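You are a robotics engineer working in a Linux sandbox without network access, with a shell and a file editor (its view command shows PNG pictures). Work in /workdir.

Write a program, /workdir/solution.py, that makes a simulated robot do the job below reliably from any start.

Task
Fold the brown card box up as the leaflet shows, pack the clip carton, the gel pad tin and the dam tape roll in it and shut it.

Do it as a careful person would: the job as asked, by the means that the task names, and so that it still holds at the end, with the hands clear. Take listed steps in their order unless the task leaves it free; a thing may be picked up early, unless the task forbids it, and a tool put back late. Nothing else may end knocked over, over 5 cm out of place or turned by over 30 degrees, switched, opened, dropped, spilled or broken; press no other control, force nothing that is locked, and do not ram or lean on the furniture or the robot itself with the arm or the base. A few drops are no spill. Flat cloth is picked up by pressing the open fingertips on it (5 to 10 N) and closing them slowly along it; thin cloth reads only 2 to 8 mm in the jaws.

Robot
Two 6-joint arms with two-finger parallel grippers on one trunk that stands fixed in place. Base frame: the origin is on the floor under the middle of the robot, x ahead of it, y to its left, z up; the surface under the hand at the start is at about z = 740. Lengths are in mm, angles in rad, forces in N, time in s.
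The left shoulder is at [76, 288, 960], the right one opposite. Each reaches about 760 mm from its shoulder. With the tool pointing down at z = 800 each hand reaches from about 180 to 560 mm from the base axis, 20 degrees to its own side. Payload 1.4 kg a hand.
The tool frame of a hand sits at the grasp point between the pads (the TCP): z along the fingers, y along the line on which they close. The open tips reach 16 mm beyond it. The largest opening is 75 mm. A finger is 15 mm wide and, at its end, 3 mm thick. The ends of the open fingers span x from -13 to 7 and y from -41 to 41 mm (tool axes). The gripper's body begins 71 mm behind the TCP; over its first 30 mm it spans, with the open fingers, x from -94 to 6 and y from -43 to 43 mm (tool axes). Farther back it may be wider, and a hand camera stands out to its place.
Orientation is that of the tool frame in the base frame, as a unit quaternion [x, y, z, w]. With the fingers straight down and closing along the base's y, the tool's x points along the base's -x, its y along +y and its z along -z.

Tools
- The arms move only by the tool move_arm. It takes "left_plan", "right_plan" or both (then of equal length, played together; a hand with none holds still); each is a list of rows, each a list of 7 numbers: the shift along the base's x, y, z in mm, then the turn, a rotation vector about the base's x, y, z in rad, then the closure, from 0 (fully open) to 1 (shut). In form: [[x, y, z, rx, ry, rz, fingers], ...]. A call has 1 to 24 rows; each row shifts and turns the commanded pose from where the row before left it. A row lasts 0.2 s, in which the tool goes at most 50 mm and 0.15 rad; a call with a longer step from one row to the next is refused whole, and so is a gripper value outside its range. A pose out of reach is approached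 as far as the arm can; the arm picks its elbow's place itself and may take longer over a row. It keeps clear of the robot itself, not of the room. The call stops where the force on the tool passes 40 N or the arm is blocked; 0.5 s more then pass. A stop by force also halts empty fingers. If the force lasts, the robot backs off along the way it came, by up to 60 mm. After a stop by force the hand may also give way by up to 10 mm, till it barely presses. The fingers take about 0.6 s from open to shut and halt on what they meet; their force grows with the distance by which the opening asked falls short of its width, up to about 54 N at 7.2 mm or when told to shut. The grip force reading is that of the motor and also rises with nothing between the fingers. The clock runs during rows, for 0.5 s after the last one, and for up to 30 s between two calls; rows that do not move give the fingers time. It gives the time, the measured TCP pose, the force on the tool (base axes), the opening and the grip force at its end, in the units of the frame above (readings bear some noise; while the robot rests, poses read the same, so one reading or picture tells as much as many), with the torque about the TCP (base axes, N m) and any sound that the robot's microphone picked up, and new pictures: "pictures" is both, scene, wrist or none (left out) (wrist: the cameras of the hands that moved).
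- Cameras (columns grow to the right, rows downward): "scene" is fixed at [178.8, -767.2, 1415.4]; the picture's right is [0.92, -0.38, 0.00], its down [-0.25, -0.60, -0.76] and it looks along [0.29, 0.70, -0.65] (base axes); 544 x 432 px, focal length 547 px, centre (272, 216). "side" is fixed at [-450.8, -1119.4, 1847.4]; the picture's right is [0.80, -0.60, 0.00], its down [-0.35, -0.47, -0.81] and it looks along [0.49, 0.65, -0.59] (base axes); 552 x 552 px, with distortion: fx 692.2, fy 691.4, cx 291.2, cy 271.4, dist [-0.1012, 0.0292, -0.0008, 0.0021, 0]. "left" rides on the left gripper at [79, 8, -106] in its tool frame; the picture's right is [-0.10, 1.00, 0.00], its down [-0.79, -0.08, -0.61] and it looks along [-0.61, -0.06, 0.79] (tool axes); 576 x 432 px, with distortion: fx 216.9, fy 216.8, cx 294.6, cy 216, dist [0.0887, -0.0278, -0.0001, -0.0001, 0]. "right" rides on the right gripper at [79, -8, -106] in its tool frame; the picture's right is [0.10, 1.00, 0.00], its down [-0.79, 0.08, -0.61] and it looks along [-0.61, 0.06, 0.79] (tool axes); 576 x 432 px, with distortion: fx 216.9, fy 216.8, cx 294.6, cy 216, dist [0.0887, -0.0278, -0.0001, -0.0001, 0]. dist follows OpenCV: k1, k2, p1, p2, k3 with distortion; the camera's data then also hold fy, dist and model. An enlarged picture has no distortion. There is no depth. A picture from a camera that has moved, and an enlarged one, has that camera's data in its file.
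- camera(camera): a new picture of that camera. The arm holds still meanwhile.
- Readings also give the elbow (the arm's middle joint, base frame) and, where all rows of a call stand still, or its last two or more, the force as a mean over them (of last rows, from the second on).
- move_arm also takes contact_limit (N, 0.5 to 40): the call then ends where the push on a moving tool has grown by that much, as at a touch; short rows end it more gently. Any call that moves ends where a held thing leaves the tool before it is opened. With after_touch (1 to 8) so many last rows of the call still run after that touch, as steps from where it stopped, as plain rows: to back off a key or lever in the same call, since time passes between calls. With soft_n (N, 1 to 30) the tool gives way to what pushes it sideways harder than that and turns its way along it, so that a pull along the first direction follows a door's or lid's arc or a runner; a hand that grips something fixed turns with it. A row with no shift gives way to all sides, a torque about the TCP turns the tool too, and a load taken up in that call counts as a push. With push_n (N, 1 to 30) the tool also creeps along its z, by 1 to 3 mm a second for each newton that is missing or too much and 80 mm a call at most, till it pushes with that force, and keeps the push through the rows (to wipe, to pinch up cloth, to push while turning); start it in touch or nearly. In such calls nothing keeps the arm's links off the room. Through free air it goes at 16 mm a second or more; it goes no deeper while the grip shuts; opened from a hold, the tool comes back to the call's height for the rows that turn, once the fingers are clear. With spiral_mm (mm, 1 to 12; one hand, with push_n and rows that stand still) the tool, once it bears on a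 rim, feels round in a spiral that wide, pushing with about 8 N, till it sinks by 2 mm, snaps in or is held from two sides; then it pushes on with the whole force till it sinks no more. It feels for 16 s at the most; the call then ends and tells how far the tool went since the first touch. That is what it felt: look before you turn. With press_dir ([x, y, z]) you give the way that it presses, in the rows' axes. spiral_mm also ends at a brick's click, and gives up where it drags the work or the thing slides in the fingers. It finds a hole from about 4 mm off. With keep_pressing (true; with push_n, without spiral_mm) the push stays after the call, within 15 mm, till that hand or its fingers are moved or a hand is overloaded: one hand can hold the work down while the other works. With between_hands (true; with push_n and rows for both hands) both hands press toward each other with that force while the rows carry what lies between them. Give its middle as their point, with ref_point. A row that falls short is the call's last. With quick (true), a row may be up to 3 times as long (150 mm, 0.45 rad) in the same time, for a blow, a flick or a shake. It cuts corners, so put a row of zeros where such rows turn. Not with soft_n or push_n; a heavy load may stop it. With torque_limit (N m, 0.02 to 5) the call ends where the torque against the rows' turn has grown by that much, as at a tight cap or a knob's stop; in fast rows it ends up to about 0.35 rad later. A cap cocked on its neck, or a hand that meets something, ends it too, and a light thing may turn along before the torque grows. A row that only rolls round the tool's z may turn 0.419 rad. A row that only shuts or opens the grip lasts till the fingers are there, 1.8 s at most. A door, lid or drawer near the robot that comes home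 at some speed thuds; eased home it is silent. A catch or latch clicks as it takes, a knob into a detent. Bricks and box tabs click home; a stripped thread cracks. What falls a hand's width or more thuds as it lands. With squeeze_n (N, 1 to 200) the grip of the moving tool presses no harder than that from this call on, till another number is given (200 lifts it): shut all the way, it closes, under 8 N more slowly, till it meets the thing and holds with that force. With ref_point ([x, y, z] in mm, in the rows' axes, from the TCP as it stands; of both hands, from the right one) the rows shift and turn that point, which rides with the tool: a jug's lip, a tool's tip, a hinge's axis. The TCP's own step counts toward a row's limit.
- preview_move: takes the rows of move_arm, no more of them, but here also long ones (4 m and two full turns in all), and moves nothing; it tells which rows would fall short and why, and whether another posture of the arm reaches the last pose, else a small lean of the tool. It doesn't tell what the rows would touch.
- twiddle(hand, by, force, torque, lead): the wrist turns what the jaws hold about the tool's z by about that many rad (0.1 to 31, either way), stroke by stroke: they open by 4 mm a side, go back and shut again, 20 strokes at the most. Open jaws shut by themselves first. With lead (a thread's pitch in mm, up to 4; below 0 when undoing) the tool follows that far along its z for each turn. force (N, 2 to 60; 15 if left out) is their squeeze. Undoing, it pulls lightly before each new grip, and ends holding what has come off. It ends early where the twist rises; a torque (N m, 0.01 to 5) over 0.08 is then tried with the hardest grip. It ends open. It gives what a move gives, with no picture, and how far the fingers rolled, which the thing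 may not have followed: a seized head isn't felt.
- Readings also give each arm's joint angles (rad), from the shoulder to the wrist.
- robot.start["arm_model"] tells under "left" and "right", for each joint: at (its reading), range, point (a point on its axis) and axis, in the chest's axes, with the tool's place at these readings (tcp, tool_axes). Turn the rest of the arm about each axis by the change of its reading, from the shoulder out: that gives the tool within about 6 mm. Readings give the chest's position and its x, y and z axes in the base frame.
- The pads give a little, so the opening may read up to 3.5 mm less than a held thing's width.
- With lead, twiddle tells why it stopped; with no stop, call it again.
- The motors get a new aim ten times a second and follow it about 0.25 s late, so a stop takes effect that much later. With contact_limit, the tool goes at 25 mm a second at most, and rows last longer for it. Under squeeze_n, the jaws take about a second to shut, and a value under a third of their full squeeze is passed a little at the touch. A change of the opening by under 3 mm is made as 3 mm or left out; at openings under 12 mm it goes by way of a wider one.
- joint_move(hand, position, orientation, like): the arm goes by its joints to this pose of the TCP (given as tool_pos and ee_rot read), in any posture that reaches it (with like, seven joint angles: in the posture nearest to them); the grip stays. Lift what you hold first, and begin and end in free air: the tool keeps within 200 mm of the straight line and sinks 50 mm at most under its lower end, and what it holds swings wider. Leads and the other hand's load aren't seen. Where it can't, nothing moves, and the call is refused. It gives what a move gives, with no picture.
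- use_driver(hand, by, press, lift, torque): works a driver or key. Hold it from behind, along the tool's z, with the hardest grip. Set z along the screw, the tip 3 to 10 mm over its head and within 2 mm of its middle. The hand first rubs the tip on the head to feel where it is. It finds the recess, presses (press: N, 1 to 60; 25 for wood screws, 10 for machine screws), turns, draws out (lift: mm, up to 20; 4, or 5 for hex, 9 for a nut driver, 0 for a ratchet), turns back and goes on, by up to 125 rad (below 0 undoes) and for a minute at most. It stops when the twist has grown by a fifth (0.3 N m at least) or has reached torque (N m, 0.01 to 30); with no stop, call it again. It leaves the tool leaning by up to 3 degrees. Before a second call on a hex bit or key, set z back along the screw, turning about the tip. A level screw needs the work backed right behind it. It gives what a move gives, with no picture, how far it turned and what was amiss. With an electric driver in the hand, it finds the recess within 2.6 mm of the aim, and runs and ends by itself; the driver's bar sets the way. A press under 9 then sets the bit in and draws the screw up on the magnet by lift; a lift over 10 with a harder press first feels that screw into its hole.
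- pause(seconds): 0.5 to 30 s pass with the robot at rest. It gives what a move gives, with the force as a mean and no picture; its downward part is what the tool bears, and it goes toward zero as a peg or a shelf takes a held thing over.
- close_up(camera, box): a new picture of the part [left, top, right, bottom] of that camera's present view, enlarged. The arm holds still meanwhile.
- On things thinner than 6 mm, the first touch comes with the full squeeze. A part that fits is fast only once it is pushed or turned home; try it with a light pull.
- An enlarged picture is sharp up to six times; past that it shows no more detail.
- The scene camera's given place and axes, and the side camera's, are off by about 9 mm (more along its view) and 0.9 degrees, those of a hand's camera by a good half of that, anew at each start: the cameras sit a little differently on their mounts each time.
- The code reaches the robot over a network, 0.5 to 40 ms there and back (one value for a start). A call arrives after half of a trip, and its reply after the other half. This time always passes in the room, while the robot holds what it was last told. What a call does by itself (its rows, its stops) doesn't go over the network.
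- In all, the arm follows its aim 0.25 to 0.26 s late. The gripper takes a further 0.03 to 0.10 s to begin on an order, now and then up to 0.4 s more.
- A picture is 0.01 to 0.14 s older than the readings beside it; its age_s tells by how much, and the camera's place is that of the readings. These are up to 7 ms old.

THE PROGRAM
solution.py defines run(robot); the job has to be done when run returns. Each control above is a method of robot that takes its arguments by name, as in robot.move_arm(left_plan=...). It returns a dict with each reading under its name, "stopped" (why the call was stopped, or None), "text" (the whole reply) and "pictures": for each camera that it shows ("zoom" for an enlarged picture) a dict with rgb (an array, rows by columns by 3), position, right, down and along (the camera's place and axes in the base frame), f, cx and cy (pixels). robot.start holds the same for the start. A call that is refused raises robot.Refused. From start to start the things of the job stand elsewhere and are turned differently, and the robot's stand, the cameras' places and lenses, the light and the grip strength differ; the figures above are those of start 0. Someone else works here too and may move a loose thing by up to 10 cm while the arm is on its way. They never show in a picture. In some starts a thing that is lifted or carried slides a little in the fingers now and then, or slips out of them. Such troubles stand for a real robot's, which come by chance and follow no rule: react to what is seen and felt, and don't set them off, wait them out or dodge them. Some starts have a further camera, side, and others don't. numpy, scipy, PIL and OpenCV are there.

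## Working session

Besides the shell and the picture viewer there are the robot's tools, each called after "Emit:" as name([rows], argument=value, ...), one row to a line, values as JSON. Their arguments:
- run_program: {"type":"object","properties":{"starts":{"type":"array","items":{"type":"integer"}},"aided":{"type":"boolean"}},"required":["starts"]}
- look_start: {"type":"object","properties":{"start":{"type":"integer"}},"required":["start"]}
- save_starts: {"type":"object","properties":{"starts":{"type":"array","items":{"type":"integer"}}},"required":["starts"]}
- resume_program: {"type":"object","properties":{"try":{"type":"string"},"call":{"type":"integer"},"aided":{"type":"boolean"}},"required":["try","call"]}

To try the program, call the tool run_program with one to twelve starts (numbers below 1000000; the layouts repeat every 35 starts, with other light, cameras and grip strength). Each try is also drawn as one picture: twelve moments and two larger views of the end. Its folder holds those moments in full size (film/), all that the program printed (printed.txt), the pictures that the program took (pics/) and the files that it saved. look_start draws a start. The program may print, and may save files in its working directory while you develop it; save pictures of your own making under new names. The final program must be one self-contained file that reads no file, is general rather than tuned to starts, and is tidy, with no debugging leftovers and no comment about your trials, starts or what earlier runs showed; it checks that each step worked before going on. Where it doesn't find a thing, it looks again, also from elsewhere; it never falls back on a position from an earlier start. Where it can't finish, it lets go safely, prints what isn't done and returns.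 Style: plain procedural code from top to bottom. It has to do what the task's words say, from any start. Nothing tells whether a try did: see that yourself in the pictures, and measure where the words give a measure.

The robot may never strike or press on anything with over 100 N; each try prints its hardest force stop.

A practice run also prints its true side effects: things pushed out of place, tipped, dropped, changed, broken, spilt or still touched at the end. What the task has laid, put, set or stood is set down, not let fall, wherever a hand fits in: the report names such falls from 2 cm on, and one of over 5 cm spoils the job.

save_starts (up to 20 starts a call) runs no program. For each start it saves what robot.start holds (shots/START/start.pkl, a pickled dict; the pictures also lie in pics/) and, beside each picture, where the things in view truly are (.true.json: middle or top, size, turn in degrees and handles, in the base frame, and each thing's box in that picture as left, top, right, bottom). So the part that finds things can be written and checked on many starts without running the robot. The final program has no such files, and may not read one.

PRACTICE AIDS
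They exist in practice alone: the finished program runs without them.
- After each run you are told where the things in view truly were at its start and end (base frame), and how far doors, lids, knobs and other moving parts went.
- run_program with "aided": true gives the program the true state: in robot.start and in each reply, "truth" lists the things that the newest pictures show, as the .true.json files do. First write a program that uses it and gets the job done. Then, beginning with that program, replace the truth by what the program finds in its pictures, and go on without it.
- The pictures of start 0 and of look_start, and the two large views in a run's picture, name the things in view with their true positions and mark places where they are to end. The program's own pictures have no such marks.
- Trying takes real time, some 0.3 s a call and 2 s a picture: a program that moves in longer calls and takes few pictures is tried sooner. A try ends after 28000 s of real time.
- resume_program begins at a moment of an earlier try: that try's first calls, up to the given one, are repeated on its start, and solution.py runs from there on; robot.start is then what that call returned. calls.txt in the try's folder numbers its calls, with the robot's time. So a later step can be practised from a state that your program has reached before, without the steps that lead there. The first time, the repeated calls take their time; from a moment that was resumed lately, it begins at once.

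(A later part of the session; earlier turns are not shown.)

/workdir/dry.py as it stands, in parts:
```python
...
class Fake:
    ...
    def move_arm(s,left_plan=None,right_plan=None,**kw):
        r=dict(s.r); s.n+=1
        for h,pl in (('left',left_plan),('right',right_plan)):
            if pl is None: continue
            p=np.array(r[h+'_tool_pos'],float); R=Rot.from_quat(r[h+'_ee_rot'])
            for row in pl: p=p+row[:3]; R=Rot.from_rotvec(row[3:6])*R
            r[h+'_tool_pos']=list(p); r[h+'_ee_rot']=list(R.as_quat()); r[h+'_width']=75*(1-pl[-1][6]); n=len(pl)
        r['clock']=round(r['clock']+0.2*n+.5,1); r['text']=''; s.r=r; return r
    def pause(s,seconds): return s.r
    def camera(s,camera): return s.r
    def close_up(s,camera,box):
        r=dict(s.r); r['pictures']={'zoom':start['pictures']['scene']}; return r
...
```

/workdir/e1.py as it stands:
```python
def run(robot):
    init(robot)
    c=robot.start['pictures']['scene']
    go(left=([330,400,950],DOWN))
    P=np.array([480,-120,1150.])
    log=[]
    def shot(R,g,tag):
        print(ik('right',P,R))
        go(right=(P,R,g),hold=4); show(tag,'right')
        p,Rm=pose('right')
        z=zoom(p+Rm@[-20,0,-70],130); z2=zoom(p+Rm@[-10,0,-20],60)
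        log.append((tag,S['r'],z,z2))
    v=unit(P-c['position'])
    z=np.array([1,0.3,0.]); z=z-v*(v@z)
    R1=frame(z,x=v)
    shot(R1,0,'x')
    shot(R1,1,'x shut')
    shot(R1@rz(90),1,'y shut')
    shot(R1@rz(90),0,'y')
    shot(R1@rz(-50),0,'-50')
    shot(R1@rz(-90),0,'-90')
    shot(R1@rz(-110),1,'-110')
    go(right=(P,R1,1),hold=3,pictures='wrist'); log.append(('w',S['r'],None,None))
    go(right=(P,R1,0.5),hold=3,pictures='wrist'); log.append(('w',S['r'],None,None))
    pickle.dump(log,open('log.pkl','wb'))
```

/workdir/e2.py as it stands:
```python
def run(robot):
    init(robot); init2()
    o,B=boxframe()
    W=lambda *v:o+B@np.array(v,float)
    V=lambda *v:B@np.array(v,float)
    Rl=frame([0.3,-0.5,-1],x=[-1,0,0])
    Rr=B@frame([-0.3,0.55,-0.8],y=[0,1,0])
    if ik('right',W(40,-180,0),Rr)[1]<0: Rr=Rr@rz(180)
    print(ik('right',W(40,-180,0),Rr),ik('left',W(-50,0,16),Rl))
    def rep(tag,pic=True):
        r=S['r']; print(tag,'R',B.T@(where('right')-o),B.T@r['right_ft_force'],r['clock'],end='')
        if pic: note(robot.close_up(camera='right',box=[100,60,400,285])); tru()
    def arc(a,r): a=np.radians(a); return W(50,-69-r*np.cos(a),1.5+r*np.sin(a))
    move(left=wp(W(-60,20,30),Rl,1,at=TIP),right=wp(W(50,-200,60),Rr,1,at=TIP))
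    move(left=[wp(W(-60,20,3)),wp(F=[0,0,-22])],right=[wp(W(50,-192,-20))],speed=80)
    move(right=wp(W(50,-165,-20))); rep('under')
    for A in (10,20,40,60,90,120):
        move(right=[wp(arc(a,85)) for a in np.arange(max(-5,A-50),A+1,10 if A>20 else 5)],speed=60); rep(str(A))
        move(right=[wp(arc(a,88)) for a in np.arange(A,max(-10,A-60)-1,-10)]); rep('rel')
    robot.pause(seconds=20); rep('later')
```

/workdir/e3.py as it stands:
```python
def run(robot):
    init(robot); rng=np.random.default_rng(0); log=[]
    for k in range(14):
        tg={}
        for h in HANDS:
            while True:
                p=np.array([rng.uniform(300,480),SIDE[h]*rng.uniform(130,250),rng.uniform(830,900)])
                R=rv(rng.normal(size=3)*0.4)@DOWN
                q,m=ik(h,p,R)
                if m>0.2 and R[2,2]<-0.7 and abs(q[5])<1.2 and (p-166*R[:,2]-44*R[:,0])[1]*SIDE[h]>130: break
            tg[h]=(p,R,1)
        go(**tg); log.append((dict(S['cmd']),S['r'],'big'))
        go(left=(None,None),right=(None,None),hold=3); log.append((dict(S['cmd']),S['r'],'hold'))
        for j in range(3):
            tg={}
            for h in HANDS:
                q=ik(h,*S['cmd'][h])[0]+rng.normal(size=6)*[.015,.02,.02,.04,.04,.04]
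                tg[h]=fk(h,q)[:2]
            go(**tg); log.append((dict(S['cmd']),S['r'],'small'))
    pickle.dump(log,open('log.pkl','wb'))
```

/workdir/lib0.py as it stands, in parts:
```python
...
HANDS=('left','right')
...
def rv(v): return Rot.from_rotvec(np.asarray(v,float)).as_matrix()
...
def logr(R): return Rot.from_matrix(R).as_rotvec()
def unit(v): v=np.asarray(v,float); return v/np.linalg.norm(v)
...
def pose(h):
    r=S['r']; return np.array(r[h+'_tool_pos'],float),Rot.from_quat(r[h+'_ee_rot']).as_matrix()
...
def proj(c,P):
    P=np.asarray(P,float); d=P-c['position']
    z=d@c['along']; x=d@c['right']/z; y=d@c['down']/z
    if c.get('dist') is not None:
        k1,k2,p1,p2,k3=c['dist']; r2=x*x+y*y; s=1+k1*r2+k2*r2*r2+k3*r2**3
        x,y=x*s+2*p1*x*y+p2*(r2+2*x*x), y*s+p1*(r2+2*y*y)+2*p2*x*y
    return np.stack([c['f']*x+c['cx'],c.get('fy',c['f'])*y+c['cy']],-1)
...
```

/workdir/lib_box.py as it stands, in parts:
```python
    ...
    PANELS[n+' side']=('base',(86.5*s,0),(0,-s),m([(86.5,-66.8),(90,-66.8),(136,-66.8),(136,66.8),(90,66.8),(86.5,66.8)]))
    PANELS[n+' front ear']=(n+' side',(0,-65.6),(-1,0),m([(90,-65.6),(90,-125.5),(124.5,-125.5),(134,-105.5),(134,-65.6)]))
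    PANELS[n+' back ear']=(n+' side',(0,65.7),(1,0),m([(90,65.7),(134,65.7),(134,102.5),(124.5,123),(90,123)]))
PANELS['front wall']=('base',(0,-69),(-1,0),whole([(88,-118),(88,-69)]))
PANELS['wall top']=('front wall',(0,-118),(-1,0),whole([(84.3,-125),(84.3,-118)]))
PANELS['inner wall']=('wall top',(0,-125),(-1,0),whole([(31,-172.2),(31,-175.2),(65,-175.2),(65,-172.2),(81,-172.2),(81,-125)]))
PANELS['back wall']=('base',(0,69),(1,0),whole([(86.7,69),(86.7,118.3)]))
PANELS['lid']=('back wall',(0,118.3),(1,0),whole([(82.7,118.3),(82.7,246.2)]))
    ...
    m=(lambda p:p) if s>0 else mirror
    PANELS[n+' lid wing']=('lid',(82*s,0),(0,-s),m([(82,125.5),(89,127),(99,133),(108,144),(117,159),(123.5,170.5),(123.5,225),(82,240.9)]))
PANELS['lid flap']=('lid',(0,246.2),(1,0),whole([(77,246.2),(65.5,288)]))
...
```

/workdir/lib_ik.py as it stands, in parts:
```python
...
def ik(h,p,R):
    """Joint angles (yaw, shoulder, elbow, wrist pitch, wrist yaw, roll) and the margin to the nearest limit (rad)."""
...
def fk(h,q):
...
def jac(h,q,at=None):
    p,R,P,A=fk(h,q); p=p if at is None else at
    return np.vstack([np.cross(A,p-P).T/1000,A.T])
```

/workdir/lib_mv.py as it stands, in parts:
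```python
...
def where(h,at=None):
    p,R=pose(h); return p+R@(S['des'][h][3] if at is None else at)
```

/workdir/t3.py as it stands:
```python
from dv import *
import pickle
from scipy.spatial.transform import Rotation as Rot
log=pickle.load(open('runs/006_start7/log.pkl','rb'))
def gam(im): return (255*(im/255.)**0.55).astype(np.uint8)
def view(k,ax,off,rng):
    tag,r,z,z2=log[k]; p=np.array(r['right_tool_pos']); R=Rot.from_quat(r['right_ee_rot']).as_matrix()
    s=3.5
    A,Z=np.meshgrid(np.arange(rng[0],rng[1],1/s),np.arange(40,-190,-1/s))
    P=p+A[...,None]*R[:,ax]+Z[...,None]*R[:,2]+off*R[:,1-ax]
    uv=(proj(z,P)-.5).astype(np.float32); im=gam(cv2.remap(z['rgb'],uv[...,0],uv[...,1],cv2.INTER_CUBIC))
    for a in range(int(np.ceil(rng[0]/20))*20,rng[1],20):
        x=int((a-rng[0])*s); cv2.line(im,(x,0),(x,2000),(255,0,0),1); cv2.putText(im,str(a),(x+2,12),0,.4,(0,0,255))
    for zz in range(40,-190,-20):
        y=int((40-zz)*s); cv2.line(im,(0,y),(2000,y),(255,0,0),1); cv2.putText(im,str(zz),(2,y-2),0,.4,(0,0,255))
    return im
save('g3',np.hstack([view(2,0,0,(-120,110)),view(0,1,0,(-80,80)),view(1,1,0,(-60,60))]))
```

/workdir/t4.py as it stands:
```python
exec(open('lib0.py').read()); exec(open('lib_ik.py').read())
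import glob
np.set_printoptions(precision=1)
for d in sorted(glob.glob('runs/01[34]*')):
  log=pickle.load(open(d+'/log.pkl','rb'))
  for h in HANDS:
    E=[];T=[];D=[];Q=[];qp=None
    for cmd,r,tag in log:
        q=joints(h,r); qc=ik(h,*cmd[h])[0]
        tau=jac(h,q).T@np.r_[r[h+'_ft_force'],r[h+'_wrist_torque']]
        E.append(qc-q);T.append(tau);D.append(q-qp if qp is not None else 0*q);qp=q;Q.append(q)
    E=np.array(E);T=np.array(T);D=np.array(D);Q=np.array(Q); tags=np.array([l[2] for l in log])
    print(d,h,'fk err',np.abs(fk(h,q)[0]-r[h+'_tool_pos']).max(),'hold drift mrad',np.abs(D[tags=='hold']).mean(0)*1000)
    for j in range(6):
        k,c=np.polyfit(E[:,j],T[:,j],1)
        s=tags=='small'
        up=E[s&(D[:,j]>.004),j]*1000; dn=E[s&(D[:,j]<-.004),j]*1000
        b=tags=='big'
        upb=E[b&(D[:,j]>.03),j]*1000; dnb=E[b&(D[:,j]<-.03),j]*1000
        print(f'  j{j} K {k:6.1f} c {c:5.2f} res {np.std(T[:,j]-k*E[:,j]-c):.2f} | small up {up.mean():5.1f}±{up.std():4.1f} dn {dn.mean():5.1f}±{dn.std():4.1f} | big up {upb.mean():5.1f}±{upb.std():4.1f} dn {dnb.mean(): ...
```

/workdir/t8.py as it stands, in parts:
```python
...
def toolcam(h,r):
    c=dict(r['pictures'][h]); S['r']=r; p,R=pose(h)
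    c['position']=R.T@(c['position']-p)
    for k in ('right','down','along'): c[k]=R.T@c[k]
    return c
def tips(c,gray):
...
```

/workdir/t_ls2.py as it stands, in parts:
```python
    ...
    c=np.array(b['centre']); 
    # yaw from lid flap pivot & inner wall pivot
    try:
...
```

View /workdir/pics/s.png

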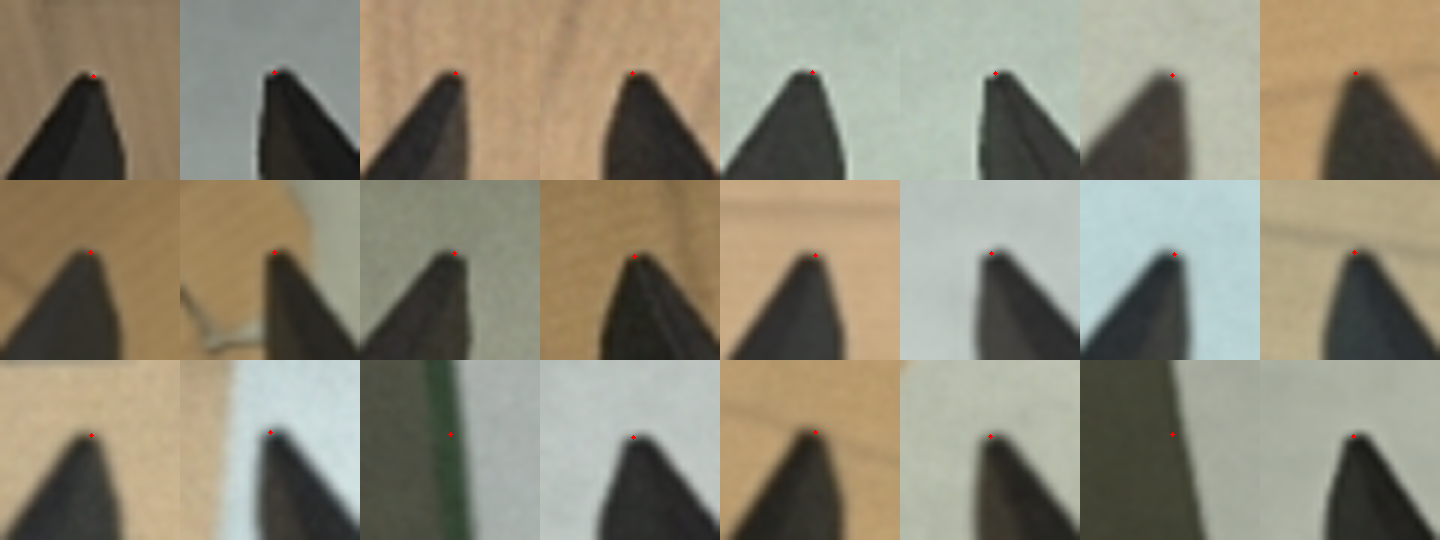

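```bash
cd /workdir; cat > t9.py <<'EOF'
exec(open('t8.py').read().split("if __name__")[0])
from scipy.optimize import least_squares
D=pickle.load(open('cal.pkl','rb'))
def moved(c,v):
    d=dict(c); A=np.column_stack([c['right'],c['down'],c['along']]); A=rv(v[3:6])@A
    d['position']=c['position']+v[:3]; d['right'],d['down'],d['along']=A.T; return d
TP={}
for st in D:
    start,out=pickle.load(open(f'runs/019_start{st}/d.pkl','rb'))
    for h in HANDS:
        t=[]
        for hh,r in out:
            if hh==h: c=toolcam(h,r); t.append(tips(c,c['rgb'].astype(np.float32).mean(2)))
        t=np.array([x for x in t if x is not None]); TP[st,h]=(c,np.median(t,0)); print(st,h,np.median(t,0).ravel(),np.median(abs(t-np.median(t,0)),0).ravel())
def resid(v,rows,ex):
    out=[]
    for h,q,p,R,c,e,f in rows:
        q=ik(h,p,R)[0]; p1,R1,P,Ax=fk(h,q+v[:6]); p1=p1+v[12:15]+ex[0]*unit(P[2]-P[1])+ex[1]*unit(P[3]-P[2])
        A=np.column_stack([c['right'],c['down'],c['along']]); ct=R.T@(c['position']-p); At=R.T@A
        cp=p1+R1@(ct+v[6:9]); Ap=R1@rv(v[9:12])@At; Ao=rv(e[3:])@A
        out.append(np.r_[(cp+150*Ap[:,2]-(c['position']+e[:3]+150*Ao[:,2]))/.7,np.degrees(logr(Ap@Ao.T))/.2])
    return np.array(out)
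sig=np.r_[[.008]*3,[.04]*3,[6]*3,[.006]*3,[5]*3]
keys=list(TP)
def allres(x):
    F=x[:3]; out=[x[3:5]/3]
    for i,(st,h) in enumerate(keys):
        v=x[5+15*i:20+15*i]; c,t=TP[st,h]
        out+=[resid(v,[d for d in D[st] if d[0]==h],x[3:5]).ravel(),v/sig,(proj(moved(c,v[6:12]),[F*[1,-1,1],F])-t).ravel()/.3]
    return np.concatenate(out)
r=least_squares(allres,np.r_[5.5,38.5,15,0,0,np.zeros(15*6)],x_scale=np.r_[[1]*5,np.tile(sig,6)])
print('F',r.x[:5],np.sqrt(np.diag(np.linalg.inv(r.jac.T@r.jac)))[:5])
for i,(st,h) in enumerate(keys):
    v=r.x[5+15*i:20+15*i]; print(st,h[0],np.degrees(v[:6]),v[6:9],np.degrees(v[9:12]),v[12:],resid(v,[d for d in D[st] if d[0]==h],r.x[3:5]).std(0))
EOF
python t9.py
```

```text
7 left [231.23 200.32 346.48 191.62] [0.04 0.08 0.03 0.02]
7 right [234.53 188.07 343.53 197.58] [0.06 0.14 0.04 0.06]
15 left [240.11 188.84 368.57 178.81] [0.05 0.07 0.04 0.06]
15 right [232.88 194.49 348.67 203.45] [0.08 0.08 0.06 0.05]
21 left [233.52 196.19 354.79 186.58] [0.02 0.1  0.15 0.08]
21 right [240.81 182.22 354.68 192.32] [0.06 0.08 0.04 0.04]
F [ 7.87 37.53 10.35  0.12 -2.52] [1.56 0.79 2.52 0.47 0.44]
7 l [ 0.32 -0.24  0.34 -2.87  0.16  0.19] [ 2.49  2.32 -4.44] [-0.35  0.39 -0.56] [-9.26 -2.34 -1.62] [0.88 1.27 0.67 0.7  0.59 1.04]
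7 r [-0.19  0.46 -0.17 -2.21  0.28 -4.06] [  9.84   2.43 -14.7 ] [-0.03 -0.22 -0.03] [-7.39  1.64  0.11] [1.19 1.34 0.88 0.63 0.92 0.82]
15 l [ 0.16 -0.18  0.25 -2.77  0.42 -1.44] [-8.66 -7.5   3.52] [-0.12 -0.05 -0.48] [-8.75 -1.07 -1.23] [0.95 1.18 1.13 0.7  0.45 0.92]
15 r [-0.01  0.1   0.42 -1.82 -0.55 -0.75] [ 6.22  1.7  -0.79] [0.07 0.04 0.24] [-2.76  2.23 -0.63] [1.23 0.98 0.84 0.82 0.66 1.11]
21 l [-0.6   0.21  0.27  0.1   2.55  4.75] [ 0.14 -0.45  0.68] [-0.36 -0.18 -0.3 ] [ 4.12 -5.41 -0.3 ] [0.84 1.35 1.03 0.54 0.71 0.75]
21 r [-0.47 -0.17  0.65 -1.02  1.22 -0.03] [ 0.2 -2.3 -7. ] [ 0.16  0.19 -0.05] [ 0.64  0.21 -1.21] [1.11 1.29 0.78 0.53 0.76 0.82]
```

```bash
cd /workdir; mkdir -p old; mv e1.py e2.py e3.py t1.py t2.py t3.py t4.py t_ls.py t_ls2.py kin.py old/; cat > p1.py <<'EOF'
import cv2
import numpy as np
from scipy.ndimage import map_coordinates
from scipy.optimize import least_squares
from scipy.spatial.transform import Rotation

HANDS = ('left', 'right')
SIDE = {'left': 1, 'right': -1}
OTHER = {'left': 'right', 'right': 'left'}
TABLE = 740.0
UP = np.array([0, 0, 1.0])
DOWN = np.diag([-1.0, 1, -1])
TIP = np.array([0, 0, 16.0])
S = {}  # what the program knows: readings, aims, calibration, the box and the things


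class Trouble(Exception):
    """A step can't be done or didn't work."""


# ---------------------------------------------------------------- geometry

def vec(*v):
    return np.array(v, float)


def unit(v):
    return np.asarray(v, float) / np.linalg.norm(v)


def rot(v):
    return cv2.Rodrigues(np.asarray(v, float))[0]


def about(axis, degrees):
    return rot(np.radians(degrees) * np.asarray(axis, float))


def rotvec(R):
    return Rotation.from_matrix(R).as_rotvec()


def wrap(degrees):
    return (degrees + 180) % 360 - 180


def heading(v):
    return np.degrees(np.arctan2(v[1], v[0]))


def frame(z, y):
    """Tool axes with the fingers along z, closing along y as nearly as can be."""
    z = unit(z)
    x = unit(np.cross(y, z))
    return np.column_stack([x, np.cross(z, x), z])


# ---------------------------------------------------------------- the arms' kinematics

FLANGE = np.array([[0, 0, 1.0], [0, 1, 0], [-1, 0, 0]])
LOW = vec(-2.6, -1.536, 0.035, -1.536, -1.536, -2.059)
HIGH = vec(2.6, 2.059, 3.054, 1.536, 1.536, 2.059)


def forward(hand, q):
    """The TCP's place and axes for joint angles q, with a point and the axis of each joint."""
    R = rot([0, 0, q[0]])
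    p = vec(60, 300 * SIDE[hand], 960)
    points, axes = [p], [UP]
    p = p + 20 * R[:, 0]
    for angle, link in ((q[1], [0, 0, 264]), (q[2] - np.pi / 2, [245, 0, 60]), (q[3], [74, 0, 0])):
        points.append(p)
        axes.append(R[:, 1])
        R = R @ rot([0, angle, 0])
        p = p + R @ link
    R = R @ rot([0, 0, q[4]])
    points += [p, p]
    axes += [R[:, 2], R[:, 0]]
    R = R @ rot([q[5], 0, 0]) @ FLANGE
    return p + 166.3 * R[:, 2] + 44 * R[:, 0], R, np.array(points), np.array(axes)


def inverse(hand, p, R):
    """Joint angles for a pose of the TCP, or None beyond the arm's length."""
    wrist = p - 166.3 * R[:, 2] - 44 * R[:, 0] - [60, 300 * SIDE[hand], 960]
    swing = np.arctan2(wrist[1], wrist[0])
    M = rot([0, 0, -swing]) @ R @ FLANGE.T
    pitch = np.arctan2(-M[2, 0], M[0, 0])
    out = np.hypot(wrist[0], wrist[1]) - 20 - 74 * np.cos(pitch)
    up = wrist[2] + 74 * np.sin(pitch)
    span, upper, fore = np.hypot(out, up), 264, 252.24
    if not 30 < span < upper + fore - 0.5:
        return None
    a = np.arctan2(up, out) + np.arccos((upper ** 2 + span ** 2 - fore ** 2) / (2 * upper * span))
    b = np.arctan2(up - upper * np.sin(a), out - upper * np.cos(a)) - np.arctan2(60, 245)
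    return vec(swing, np.pi / 2 - a, a - b, pitch + b, np.arcsin(np.clip(M[1, 0], -1, 1)), np.arctan2(-M[1, 2], M[1, 1]))


def joints_for(hand, p, R):
    """The joint readings at which the TCP truly has this pose."""
    cal = S['cal'][hand]
    q = inverse(hand, p - cal[6:9], R)
    return None if q is None else q - cal[:6]


def margin(hand, p, R):
    """How far (rad) a pose of the TCP keeps from the joints' ends and from the stretched arm."""
    q = joints_for(hand, p, R)
    return -1.0 if q is None else min((q - LOW).min(), (HIGH - q).min(), q[2] - 0.5)


def read_pose(hand, reply=None):
    reply = reply or S['reply']
    return np.array(reply[hand + '_tool_pos'], float), Rotation.from_quat(reply[hand + '_ee_rot']).as_matrix()


def read_joints(hand, reply=None):
    a, s = (reply or S['reply'])[hand + '_joint angles'], SIDE[hand]
    q = inverse(hand, *read_pose(hand, reply))
    return vec(-s * a[0], a[1], a[3], a[4], s * (a[5] - np.pi / 2), -s * a[6]) if q is None else q


def true_pose(hand, q=None, cal=None):
    cal = S['cal'][hand] if cal is None else cal
    p, R = forward(hand, (read_joints(hand) if q is None else q) + cal[:6])[:2]
    return p + cal[6:9], R


def place_of(hand, at=TIP):
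    p, R = true_pose(hand)
    return p + R @ at


# ---------------------------------------------------------------- motion

STIFF = vec(80, 80, 80, 10, 10, 10)  # N m per rad
DRAG = vec(6, 19, 13, 17, 17, 14) / 1000  # rad by which friction makes each joint trail


def way(p=None, R=None, grip=None, force=None, at=None, seconds=0):
    """A way point: the tool's point `at` goes to p and presses with `force`; what is left out stays."""
    return dict(p=p, R=R, grip=grip, force=force, at=at, seconds=seconds)


def adopt(hand):
    """Take the arm's present pose as its aim."""
    arm = S['arm'][hand]
    arm['sent'] = read_pose(hand)
    arm['p'], arm['R'] = true_pose(hand)
    arm['force'], arm['sense'] = np.zeros(3), np.zeros(6)


def sample(ways, speed, turn):
    """Cut way points into states 0.2 s apart, as many for each hand."""
    now = {h: {k: S['arm'][h][k] for k in ('p', 'R', 'grip', 'force', 'at')} for h in ways}
    path = {h: [] for h in ways}
    for i in range(max(map(len, ways.values()))):
        legs, seconds = {}, 0.2
        for h in ways:
            w = ways[h][i] if i < len(ways[h]) else way()
            a = now[h]
            b = {k: a[k] if w[k] is None else np.asarray(w[k], float) for k in ('R', 'grip', 'force', 'at')}
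            first = a['p'] + a['R'] @ b['at']
            last = first if w['p'] is None else np.asarray(w['p'], float)
            b['p'] = last - b['R'] @ b['at']
            twist = rotvec(b['R'] @ a['R'].T)
            seconds = max(seconds, w['seconds'], np.linalg.norm(last - first) / speed, np.linalg.norm(b['p'] - a['p']) / 200,
                          np.linalg.norm(twist) / turn, np.linalg.norm(b['force'] - a['force']) / 30)
            legs[h], now[h] = (a, b, first, last, twist), b
        count = int(np.ceil(seconds * 5 - 1e-6))
        for h, (a, b, first, last, twist) in legs.items():
            for u in np.arange(1, count + 1) / count:
                R = rot(twist * u) @ a['R']
                path[h].append(dict(p=first + (last - first) * u - R @ b['at'], R=R, at=b['at'],
                                    grip=float(a['grip'] + (b['grip'] - a['grip']) * u),
                                    force=a['force'] + (b['force'] - a['force']) * u))
    return path


def aims(hand, path):
    """Poses to command so that the soft arm follows the path: friction and the wanted force are fed forward."""
    arm = S['arm'][hand]
    before, sense, out = joints_for(hand, arm['p'], arm['R']), arm['sense'], []
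    for state in path:
        q = joints_for(hand, state['p'], state['R'])
        if q is None or (q < LOW).any() or (q > HIGH).any():
            raise Trouble(f'the {hand} hand does not reach {np.round(state["p"])}')
        sense, before = np.clip(sense + (q - (q if before is None else before)) / 0.002, -1, 1), q
        p, R, points, axes = forward(hand, q)
        torque = np.cross(axes, p + R @ state['at'] - points) @ state['force'] / 1000
        aim = np.clip(q + arm['bias'] + arm['drag'] * sense + torque / STIFF, LOW, HIGH)
        out.append(dict(state, sense=sense, sent=forward(hand, aim)[:2]))
    return out


def move(ways, speed=200, turn=0.65, hold=2, **options):
    """Run way points, given by hand. Tells whether all of it was run."""
    ways = {h: w if isinstance(w, list) else [w] for h, w in ways.items()}
    plan = {h: aims(h, path) for h, path in sample(ways, speed, turn).items()}
    sent = {h: S['arm'][h]['sent'] for h in plan}
    rows = []
    for i in range(len(next(iter(plan.values())))):
        step = {h: np.r_[plan[h][i]['sent'][0] - sent[h][0], rotvec(plan[h][i]['sent'][1] @ sent[h][1].T)] for h in plan}
        parts = int(max(max(np.linalg.norm(d[:3]) / 49, np.linalg.norm(d[3:]) / 0.148) for d in step.values())) + 1
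        rows += [{h: [*map(float, step[h] / parts), plan[h][i]['grip']] for h in plan}] * parts
        sent = {h: plan[h][i]['sent'] for h in plan}
    rows += [{h: [0.0] * 6 + [plan[h][-1]['grip']] for h in plan}] * hold
    pictures = options.pop('pictures', None)
    for i in range(0, len(rows), 24):
        if pictures and i + 24 >= len(rows):
            options['pictures'] = pictures
        reply = S['reply'] = S['robot'].move_arm(**{h + '_plan': [r[h] for r in rows[i:i + 24]] for h in plan}, **options)
        if reply['stopped'] or 'short by' in reply['text']:
            for h in plan:
                adopt(h)
                S['arm'][h]['grip'] = rows[i][h][6]
            return False
    for h in plan:
        S['arm'][h].update(plan[h][-1])
    return True


def begin(robot):
    S.clear()
    S.update(robot=robot, reply=robot.start, cal={h: np.zeros(15) for h in HANDS}, views=[], spots=[], tips={h: [] for h in HANDS})
    S['arm'] = {h: dict(grip=0.0, at=TIP, bias=np.zeros(6), drag=DRAG.copy()) for h in HANDS}
    for h in HANDS:
        adopt(h)

EOF
cat > p2.py <<'EOF'

# ---------------------------------------------------------------- the blank

def mirrored(outline):
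    return [(-x, y) for x, y in outline[::-1]]


def whole(half):
    return half + mirrored(half)


def blank_panels():
    """Each panel's parent, a point and the axis of its crease, and its outline when flat (x to the right, y to the lid)."""
    panels = {
        'base': (None, None, None, whole([(86.5, -69), (86.5, 69)])),
        'front wall': ('base', (0, -69), (-1, 0), whole([(88, -118), (88, -69)])),
        'wall top': ('front wall', (0, -118), (-1, 0), whole([(84.3, -125), (84.3, -118)])),
        'inner wall': ('wall top', (0, -125), (-1, 0),
                       whole([(31, -172.2), (31, -175.2), (65, -175.2), (65, -172.2), (81, -172.2), (81, -125)])),
        'back wall': ('base', (0, 69), (1, 0), whole([(86.7, 69), (86.7, 118.3)])),
        'lid': ('back wall', (0, 118.3), (1, 0), whole([(82, 118.3), (82, 246.2)])),
        'lid flap': ('lid', (0, 246.2), (1, 0), whole([(77, 246.2), (65.5, 288)]))}
    for s, name, turn in ((1, 'right', list), (-1, 'left', mirrored)):
        panels[name + ' side'] = ('base', (86.5 * s, 0), (0, -s), turn([(86.5, -66.8), (136, -66.8), (136, 66.8), (86.5, 66.8)]))
        panels[name + ' front ear'] = (name + ' side', (0, -65.6), (-1, 0),
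                                       turn([(90, -65.6), (90, -125.5), (124.5, -125.5), (134, -105.5), (134, -65.6)]))
        panels[name + ' back ear'] = (name + ' side', (0, 65.7), (1, 0),
                                      turn([(90, 65.7), (134, 65.7), (134, 102.5), (124.5, 123), (90, 123)]))
        panels[name + ' lid wing'] = ('lid', (82 * s, 0), (0, -s),
                                      turn([(82, 125.5), (89, 127), (99, 133), (108, 144), (117, 159), (123.5, 170.5), (123.5, 225), (82, 240.9)]))
    return panels


def within(outline, x, y):
    outline = np.asarray(outline, float)
    inside = np.zeros(np.shape(x), bool)
    for (x0, y0), (x1, y1) in zip(outline, np.roll(outline, -1, 0)):
        if y0 != y1:
            inside ^= ((y0 > y) != (y1 > y)) & (x < x0 + (y - y0) * (x1 - x0) / (y1 - y0))
    return inside


def edge_points():
    """Points along the panels' edges: panel, place, outward direction, and whether the edge is a crease."""
    slot = [(29.3, -65.2), (29.3, -60.3), (66, -60.3), (66, -65.2)]
    rows = []
    for i, outline in [*enumerate(p[3] for p in PANELS.values()), (0, slot), (0, mirrored(slot))]:
        outline = np.array(outline, float)
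        for a, b in zip(outline, np.roll(outline, -1, 0)):
            count, along = int(np.linalg.norm(b - a) / 4), unit(b - a)
            rows += [[i, *(a + (b - a) * (k + 0.5) / count), along[1], -along[0]] for k in range(count)]
    rows = np.array(rows)
    beyond = (rows[:, 1:3] + 0.4 * rows[:, 3:5]).T
    crease = np.any([within(p[3], *beyond) & (rows[:, 0] != i) for i, p in enumerate(PANELS.values())], 0)
    return rows[:, 0].astype(int), rows[:, 1:3], rows[:, 3:5], crease


PANELS = blank_panels()
INDEX = {name: i for i, name in enumerate(PANELS)}
EDGE_PANEL, EDGE_PLACE, EDGE_OUT, EDGE_CREASE = edge_points()


def flat_box(x, y, yaw):
    return dict(p=vec(x, y, TABLE + 1.5), R=about(UP, yaw), angles=np.zeros(len(PANELS)))


def panel_frames(box):
    """For each panel the turn and the shift that take its flat coordinates to the base frame."""
    turns, shifts = [box['R']], [box['p']]
    for angle, (parent, point, axis, _) in list(zip(box['angles'], PANELS.values()))[1:]:
        R, t = turns[INDEX[parent]], shifts[INDEX[parent]]
        fold, point = about([*axis, 0], angle), vec(*point, 0)
        turns.append(R @ fold)
        shifts.append(t + R @ (point - fold @ point))
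    return np.array(turns), np.array(shifts)


# ---------------------------------------------------------------- cameras

def project(cam, points):
    d = (np.asarray(points, float) - cam['position']) @ cam['axes']
    depth = np.maximum(d[..., 2], 1e-3)
    x, y = np.clip(d[..., 0] / depth, -1.9, 1.9), np.clip(d[..., 1] / depth, -1.9, 1.9)
    k1, k2, p1, p2, k3 = cam['dist']
    r2 = np.minimum(x * x + y * y, cam['r2'])
    scale = 1 + k1 * r2 + k2 * r2 ** 2 + k3 * r2 ** 3
    x, y = x * scale + 2 * p1 * x * y + p2 * (r2 + 2 * x * x), y * scale + p1 * (r2 + 2 * y * y) + 2 * p2 * x * y
    return np.stack([x, y], -1) * cam['focal'] + cam['centre']


def camera_of(picture):
    axes = Rotation.from_matrix(np.column_stack([picture['right'], picture['down'], picture['along']])).as_matrix()
    height, width = picture['rgb'].shape[:2]
    return dict(rgb=picture['rgb'], position=np.array(picture['position'], float), axes=axes, size=vec(width, height),
                focal=vec(picture['f'], picture.get('fy') or picture['f']), centre=vec(picture['cx'], picture['cy']),
                dist=np.zeros(5) if picture.get('dist') is None else picture['dist'],
                r2=1.1 * (width ** 2 + height ** 2) / (2 * picture['f']) ** 2)


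def nudged(cam, change):
    return dict(cam, position=cam['position'] + change[:3], axes=rot(change[3:6]) @ cam['axes'])


def hand_view(hand, picture):
    """A hand camera's picture with the camera in the tool's axes, and the joints' readings."""
    cam, (p, R) = camera_of(picture), read_pose(hand)
    return dict(cam, position=R.T @ (cam['position'] - p), axes=R.T @ cam['axes'], hand=hand, joints=read_joints(hand))


def in_base(view, cal=None):
    """The camera of a hand's view, placed in the base frame by the calibration."""
    cal = S['cal'][view['hand']] if cal is None else cal
    cam, (p, R) = nudged(view, cal[9:]), true_pose(view['hand'], view['joints'], cal)
    return dict(cam, position=p + R @ cam['position'], axes=R @ cam['axes'])


def pick(image, pixels, order=1):
    return map_coordinates(image, [pixels[..., 1] - 0.5, pixels[..., 0] - 0.5], order=order, mode='nearest')


def in_picture(cam, pixels, border=4):
    return ((pixels > border) & (pixels < cam['size'] - border)).all(-1)


def brownness(rgb):
    """Red over blue: high on card, low on the table and the robot, whatever the shade."""
    rgb = cv2.GaussianBlur(rgb.astype(np.float32), (0, 0), 0.8) + 12
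    return np.log(rgb[..., 0] / rgb[..., 2])


def card_mask(rgb):
    """+1 on card, -1 on bright things of other colours, 0 on dark ones."""
    brown, bright = brownness(rgb), cv2.blur(rgb.max(2), (3, 3)) > 70
    level = cv2.threshold(np.uint8(np.clip(brown[bright], -0.2, 0.8) * 200 + 40), 0, 255, cv2.THRESH_OTSU)[0] / 200 - 0.2
    return np.where(brown > level, 1, -1).astype(np.float32) * bright


def top_view(cam, image, z, step):
    """An image of the camera laid onto the plane at height z, rows along x and columns along y."""
    x, y = np.meshgrid(np.arange(0, 950, step), np.arange(-700, 700, step), indexing='ij')
    pixels = project(cam, np.stack([x, y, np.full(x.shape, z)], -1))
    uv = np.float32(pixels - 0.5)
    return cv2.remap(image, uv[..., 0], uv[..., 1], cv2.INTER_LINEAR), in_picture(cam, pixels, 1)


def find_blank(cam):
    """The flat blank's place and turn, by its outline anywhere on the table, and how well that matches (up to 1)."""
    step, half = 4, 80
    image, seen = top_view(cam, card_mask(cam['rgb']), TABLE + 3, step)
    image = np.pad(image * seen, half)
    best = (-1,)
    for yaw in range(-180, 180, 3):
        shape = np.zeros((2 * half + 1,) * 2, np.uint8)
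        for panel in PANELS.values():
            corners = np.array(panel[3]) @ about(UP, yaw)[:2, :2].T / step + half
            cv2.fillPoly(shape, [np.int32(corners[:, ::-1] * 16)], 1, shift=4)
        template = np.float32(2.0 * shape - cv2.dilate(shape, np.ones((11, 11))))
        score = cv2.matchTemplate(image, template, cv2.TM_CCORR) / np.abs(template).sum()
        i, j = np.unravel_index(score.argmax(), score.shape)
        best = max(best, (score[i, j], i * step, j * step - 700, yaw))
    return flat_box(*best[1:]), best[0]


def flat_edges(box):
    """The cut edges on the upper face of the flat blank: points and outward directions."""
    cut = ~EDGE_CREASE
    return (np.c_[EDGE_PLACE[cut], np.full(cut.sum(), 1.5)] @ box['R'].T + box['p'],
            np.c_[EDGE_OUT[cut], np.zeros(cut.sum())] @ box['R'].T)


def align_roughly(cam, box, reach):
    """Turn the camera, by up to `reach` degrees, so that the flat blank's outline has card inside and none outside."""
    points, out = flat_edges(box)
    mask = cv2.GaussianBlur(card_mask(cam['rgb']), (0, 0), 1.5)
    pairs = np.stack([points - 6 * out, points + 6 * out])[:, ::3]
    best, turn = -1e9, np.zeros(3)
    for span in (reach, reach / 3):
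        centre = turn
        for step in np.stack(np.meshgrid(*[np.linspace(-span, span, n) for n in (11, 11, 5)]), -1).reshape(-1, 3):
            pixels = project(nudged(cam, np.r_[0, 0, 0, cam['axes'] @ np.radians(centre + step)]), pairs)
            values = pick(mask, pixels, 0) * in_picture(cam, pixels).all(0)
            if (values[0] - values[1]).sum() > best:
                best, turn = (values[0] - values[1]).sum(), centre + step
    return nudged(cam, np.r_[0, 0, 0, cam['axes'] @ np.radians(turn)])


def align(cam, box, reaches=(14, 8, 5, 3, 3)):
    """Move the camera so that the flat blank's outline lies on the picture's edges. Gives it and the count of points that fit."""
    points, out = flat_edges(box)
    rgb = cam['rgb'].astype(np.float32)
    card = cv2.GaussianBlur(rgb[..., 0] - rgb[..., 2], (0, 0), 0.7)
    robot = cv2.dilate(cv2.morphologyEx(np.uint8(rgb.max(2) < 70), cv2.MORPH_OPEN, np.ones((5, 5))), np.ones((7, 7)))
    change, fitting = np.zeros(6), 0
    for reach in reaches:
        now = nudged(cam, change)
        pixels = project(now, points)
        along = project(now, points + np.cross(UP, out)) - pixels
        normal = along[:, ::-1] * [-1, 1] / (np.linalg.norm(along, axis=1)[:, None] + 1e-9)
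        offsets = np.arange(-reach - 1, reach + 1.1, 0.5)
        line = pixels[:, None] + normal[:, None] * offsets[:, None]
        profile = pick(card, line)
        drop, offsets = (profile[:, :-4] - profile[:, 4:]) * (1 - pick(robot, line[:, 2:-2], 0)), offsets[2:-2]
        k = np.clip((drop * np.exp(-0.5 * (offsets / reach) ** 2)).argmax(1), 1, len(offsets) - 2)
        a, b, c = (drop[np.arange(len(k)), k + i] for i in (-1, 0, 1))
        found = pixels + normal * (offsets[k] + np.clip(0.25 * (a - c) / np.minimum(a - 2 * b + c, -1e-6), -0.5, 0.5))[:, None]
        ok = in_picture(cam, pixels) & (b > 12) & (a > 0) & (c > 0)
        if ok.sum() < 30:
            return cam, 0
        fit = least_squares(lambda v: np.r_[((project(nudged(cam, v), points[ok]) - found[ok]) * normal[ok]).sum(1), v / ([30] * 3 + [0.1] * 3)],
                            change, loss='cauchy', f_scale=reach / 6, x_scale=[1] * 3 + [0.005] * 3, max_nfev=15)
        change, fitting = fit.x, int((np.abs(fit.fun[:-6]) < 0.7).sum())
    return nudged(cam, change), fitting


# ---------------------------------------------------------------- calibration

TIP_MARKS = np.array([[5.5, -38.3, 14.5], [5.5, 38.3, 14.5]])  # the open fingers' corners that stand out in their camera
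CAL_SPREAD = np.r_[[0.008] * 3, [0.04] * 3, [5] * 3, [6] * 3, [0.006] * 3]  # joints' zeros, arm's place, camera's place and turn


def find_tips(view):
    """The pixels of the two open fingers' ends, or None against a dark ground."""
    grey, found = view['rgb'].astype(np.float32).mean(2), []
    for mark in TIP_MARKS:
        pixel = project(view, mark)
        along, corner = unit(pixel - project(view, mark * [0, 1.04, 0] - [0, 0, 10])), np.int32(pixel) - 32
        patch = cv2.resize(grey[corner[1]:corner[1] + 84, corner[0]:corner[0] + 64], None, fx=4, fy=4, interpolation=cv2.INTER_CUBIC)
        dark = np.percentile(patch, 4)
        labels = cv2.connectedComponents(np.uint8(patch < dark + 30))[1]
        if not labels[-1].any():
            return None
        points = np.argwhere(labels == np.bincount(labels[-1][labels[-1] > 0]).argmax())[:, ::-1]
        x, y = points[(points @ along).argmax()]
        if y < 24 or not 20 <= x < patch.shape[1] - 20:
            return None
        light = np.percentile(patch[y - 24:y + 12, x - 20:x + 20], 65)
        labels = cv2.connectedComponents(np.uint8(patch < (dark + light) / 2 + 3))[1]
        if light < dark + 55 or not labels[y, x]:
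            return None
        points = np.argwhere(labels == labels[y, x])[:, ::-1]
        far = points @ along
        end = points[far > far.max() - 12].mean(0)
        found.append((end + along * (far.max() - end @ along) + 0.5) / 4 + corner)
    return np.array(found)


def calibration_errors(values):
    """Misfits of both arms' calibration and the blank's spots to all that the hand cameras have seen."""
    cal, spots = dict(zip(HANDS, values[:30].reshape(2, 15))), values[30:].reshape(-1, 3)
    errors = [cal[h] / CAL_SPREAD for h in HANDS] + [(spots - S['spots']).ravel() / 100]
    for view, spot, position, axes in S['views']:
        cam, box = in_base(view, cal[view['hand']]), flat_box(*spots[spot])
        errors.append((cam['position'] + 150 * cam['axes'][:, 2] - box['p'] - box['R'] @ (position + 150 * axes[:, 2])) / 0.8)
        errors.append(cv2.Rodrigues(cam['axes'] @ (box['R'] @ axes).T)[0].ravel() / 0.0035)
    for h in HANDS:
        if S['tips'][h]:
            seen = np.median([tips for _, tips in S['tips'][h]], 0)
            errors.append((project(nudged(S['tips'][h][0][0], cal[h][9:]), TIP_MARKS) - seen).ravel() / 0.3)
    return np.concatenate(errors)


def learn_from(hand, picture, rough):
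    """Fit the flat blank in a hand's picture, and improve the calibration and the blank's place by it."""
    view, box = hand_view(hand, picture), S['box']
    tips = find_tips(view) if S['arm'][hand]['grip'] == 0 else None
    if tips is not None:
        S['tips'][hand].append((dict(view, rgb=None), tips))
    cam, fitting = align(align_roughly(in_base(view), box, rough), box)
    if fitting < 110:
        return False
    S['views'].append((dict(view, rgb=None), len(S['spots']) - 1, box['R'].T @ (cam['position'] - box['p']), box['R'].T @ cam['axes']))
    first = np.r_[S['cal']['left'], S['cal']['right'], np.ravel(S['spots'])]
    values = least_squares(calibration_errors, first, loss='soft_l1', f_scale=2, max_nfev=6,
                           x_scale=np.r_[CAL_SPREAD, CAL_SPREAD, np.ones(len(first) - 30)]).x
    for h, cal in zip(HANDS, values[:30].reshape(2, 15)):
        arm = S['arm'][h]
        q, S['cal'][h] = joints_for(h, arm['p'], arm['R']), cal
        arm['p'], arm['R'] = true_pose(h, q)
    S['spots'] = list(values[30:].reshape(-1, 3))
    S['box'] = flat_box(*S['spots'][-1])
    return True


def viewing_poses(hand, count):
    """Poses of the fingertips from which the hand's camera sees much of the blank, with the joints as unlike as can be."""
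    s, points = SIDE[hand], flat_edges(S['box'])[0][::4]
    lens, poses = S['lens'][hand], []
    for x, y, z, lean, pitch, roll in np.stack(np.meshgrid([310, 390, 470], [-60, 40, 140, 240], [815, 870], [-10, 20, 45], [-25, 5], [-65, -20, 25, 70]), -1).reshape(-1, 6):
        R = about([-s, 0, 0], lean) @ about([0, 1, 0], pitch) @ about(UP, roll * s) @ DOWN
        p = vec(x, y * s, z) - R @ TIP
        if margin(hand, p, R) > 0.2 and min((p + R @ [100, 0, -120])[0], (p + R @ [-44, 0, -200])[0]) > 220:
            pixels = project(dict(lens, position=p + R @ lens['position'], axes=R @ lens['axes']), points)
            clear = in_picture(lens, pixels, 10) & (pixels[:, 1] < 190 + 0.6 * np.abs(pixels[:, 0] - 290))
            poses.append((clear.mean(), p + R @ TIP, R, joints_for(hand, p, R)))
    poses = sorted(poses, key=lambda pose: -pose[0])[:max(40, len(poses) // 3)]
    chosen = poses[:1]
    while len(chosen) < count:
        chosen.append(max(poses, key=lambda pose: min(np.linalg.norm(pose[3] - c[3]) for c in chosen)))
    return [pose[1:3] for pose in chosen]


def parked(hand):
    return way([280, 380 * SIDE[hand], 900], DOWN, 0, np.zeros(3), TIP)


def calibrate():
    """Find the blank from afar, then learn from it where the fingers and all cameras truly are."""
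    S['lens'] = {h: dict(hand_view(h, S['robot'].start['pictures'][h]), rgb=None) for h in HANDS}
    move({h: parked(h) for h in HANDS}, pictures='scene')
    scene = camera_of(S['reply']['pictures']['scene'])
    S['box'], match = find_blank(scene)
    S['spots'].append(vec(*S['box']['p'][:2], heading(S['box']['R'][:, 0])))
    for h in HANDS:
        good = 0
        for p, R in viewing_poses(h, 10):
            move({h: way(p, R, at=TIP)}, hold=3, pictures='wrist')
            good += learn_from(h, S['reply']['pictures'][h], 10 if good < 2 else 4)
            if good == 6:
                break
        move({h: parked(h)})
    S['scene'] = dict(align(align_roughly(scene, S['box'], 2.5), S['box'], (6, 4, 3, 2, 2))[0], rgb=None)

EOF
cat > dev.py <<'EOF'

# ================= development aids
import pickle, os, time, inspect
np.set_printoptions(precision=1, suppress=True, linewidth=200)
DEV = dict(calls=0, truth={}, log=[])
class Spy:
    def __init__(s, robot): s.r = robot; s.start = robot.start; s.Refused = robot.Refused; note(robot.start)
    def __getattr__(s, name):
        def call(**kw):
            r = getattr(s.r, name)(**kw); DEV['calls'] += 1; note(r)
            if r.get('stopped') or 'short by' in r['text']: print('   STOP', DEV['calls'], r['stopped'], [l[:200] for l in r['text'].split('\n') if 'short by' in l])
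            for l in r['text'].split('\n'):
                if 'sound' in l or 'click' in l: print('   SOUND', DEV['calls'], l[:200])
            return r
        return call
def note(r):
    for t in r.get('truth', []) or []: DEV['truth'][t['name'].replace('brown card box', '').strip() or 'base'] = dict(t, call=DEV['calls'])
def save(name):
    pickle.dump(({k: v for k, v in S.items() if k != 'robot'}, DEV), open(f'ck_{name}.pkl', 'wb')); print('CHECKPOINT', name, 'call', DEV['calls'], 't', S['reply']['clock'])
def load(robot, path):
    s, d = pickle.load(open(path, 'rb')); S.clear(); S.update(s); DEV.update(d); S['robot'] = Spy(robot)
def truth(tag='', cam='scene'):
    if cam: S['robot'].camera(camera=cam)
    T = DEV['truth']; b = T['base']; short = lambda n: ''.join(w[0] for w in n.split()) if n != 'lid' else n
    print('  T', tag, b['centre'], b['yaw'], b['tilt'], ' '.join(f"{short(k)}={t['now']}{'' if t['call']==DEV['calls'] else '?'}" for k, t in sorted(T.items()) if 'now' in t and abs(t['now']) > .9))
def true_box():
    T = DEV['truth']; P = [(0, 0)]; Q = [T['base']['centre'][:2]]
    for n in ('left side', 'right side', 'front wall', 'back wall'):
        if n in T and T[n]['call'] == T['base']['call']: P.append(PANELS[n][1]); Q.append(T[n]['pivot'][:2])
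    P = np.array(P, float); Q = np.array(Q, float)
    x = least_squares(lambda v: np.r_[((P @ about(UP, v[2])[:2, :2].T) + v[:2] - Q).ravel(), v[2] - T['base']['yaw']], [*Q[0], T['base']['yaw']]).x
    b = flat_box(*x)
    for n, i in INDEX.items():
        if n in T and 'now' in T[n]: b['angles'][i] = T[n]['now']
    return b
def zoom(P, rad, name='scene'):
    c = S['scene'] if name == 'scene' else camera_of(DEV['side'])
    u, v = project(c, P); k = rad * c['focal'][0] / ((np.asarray(P) - c['position']) @ c['axes'][:, 2]); W, H = c['size']
    k = min(k, H / 2 - 1); a = k * W / H; u = np.clip(u, a, W - a); v = np.clip(v, k, H - k)
    return S['robot'].close_up(camera=name, box=[int(max(0, u - a)), int(max(0, v - k)), int(min(W, u + a)), int(min(H, v + k))])['pictures']['zoom']
_move = move
def move(ways, **kw):
    ok = _move(ways, **kw)
    DEV['log'].append({h: (dict(S['arm'][h]), read_joints(h), S['cal'][h].copy(), kw.get('hold', 2)) for h in ways})
    return ok
def show(tag, *hs):
    b = S['box']; r = S['reply']
    for h in hs:
        a = S['arm'][h]; p = place_of(h, a['at'])
        print('  ', tag, h[0], 'at', b['R'].T @ (p - b['p'] + [0, 0, 1.5]), 'err', b['R'].T @ (p - a['p'] - a['R'] @ a['at']), 'F', b['R'].T @ r[h + '_ft_force'], 'w', r[h + '_width'])
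EOF
cat > x1.py <<'EOF'
def run(robot):
    begin(Spy(robot)); DEV['side']=robot.start['pictures'].get('side')
    t=time.time(); calibrate(); print('time',time.time()-t, len(S['views']))
    for h in HANDS: c=S['cal'][h]; print(h,np.degrees(c[:6]),c[6:9],c[9:12],np.degrees(c[12:]),len(S['tips'][h]))
    b=true_box(); print(S['spots'],b['p'],heading(b['R'][:,0]),'rms',calibration_errors(np.r_[S['cal']['left'],S['cal']['right'],np.ravel(S['spots'])])[33:].std())
    save('cal')
    p=S['box']['p']
    for h in HANDS:
        s=SIDE[h]
        for lean,pitch in ((0,0),(35,0),(0,-35)):
            R=about([-s,0,0],lean)@about([0,1,0],pitch)@DOWN
            move({h:[way(p+[0,0,60],R,1,at=TIP),way(p+[0,0,12])]})
            move({h:[way(p+[0,0,1.5]),way(force=[0,0,-8])]},speed=25,hold=3); show(f'touch {lean} {pitch}',h)
            move({h:way(force=[0,0,-18])},hold=3); show('   harder',h)
            move({h:[way(force=[0,0,0]),way(p+[0,0,60])]})
        move({h:parked(h)})
    save('end')
EOF
./mk.sh p1.py p2.py dev.py x1.py; python - <<'EOF'
import re
s=open('dry.py').read()
s=s.replace("r['text']=''; s.r=r; return r","r['text']=''; s.r=r; return r")
open('dry.py','w').write(s)
EOF
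cat > t10.py <<'EOF'
import pickle,json,time
exec(open('p1.py').read()+open('p2.py').read())
np.set_printoptions(precision=1,suppress=True)
for st in range(23):
    r=pickle.load(open(f'shots/{st}/start.pkl','rb')); t=time.time()
    b,m=find_blank(camera_of(r['pictures']['scene'])); T=json.load(open(f'shots/{st}/pics/000_scene.true.json'))['things'][0]
    print(st,b['p'][:2]-T['centre'][:2],round(wrap(heading(b['R'][:,0])-T['yaw'])),round(float(m),2),round(time.time()-t,1),end=' | ')
EOF
python t10.py
```

```text
0 [ 3. -3.] 0 0.84 1.1 | 1 [2. 3.] 1 0.88 0.9 | 2 [ 6. 20.] 0 0.83 0.9 | 3 [41.  1.] -1 0.56 0.9 | 4 [-1. -4.] 1 0.82 0.9 | 5 [ 6. 12.] 0 0.89 1.0 | 6 [ 0. -9.] 0 0.82 0.9 | 7 [ 3. -7.] 0 0.76 0.9 | 8 [-4. -1.] -1 0.72 0.7 | 9 [-3. 19.] -1 0.74 0.7 | 10 [-10.  -4.] -1 0.42 1.0 | 11 [13. -9.] -1 0.53 0.9 | 12 [-8. 11.] -1 0.71 0.7 | 13 [-8.  7.] -3 0.74 0.6 | 14 [-16.  -6.] 1 0.83 0.6 | 15 [-4. -3.] 1 0.79 0.6 | 16 [23.  1.] -1 0.82 0.6 | 17 [-6.  0.] -1 0.91 0.6 | 18 [-16.  35.] -4 0.49 0.5 | 19 [15. 10.] -2 0.82 0.5 | 20 [ 3. 15.] 2 0.75 0.8 | 21 [ 1. -9.] -2 0.85 1.0 | 22 [ 3. 24.] 1 0.77 1.0 | 
```

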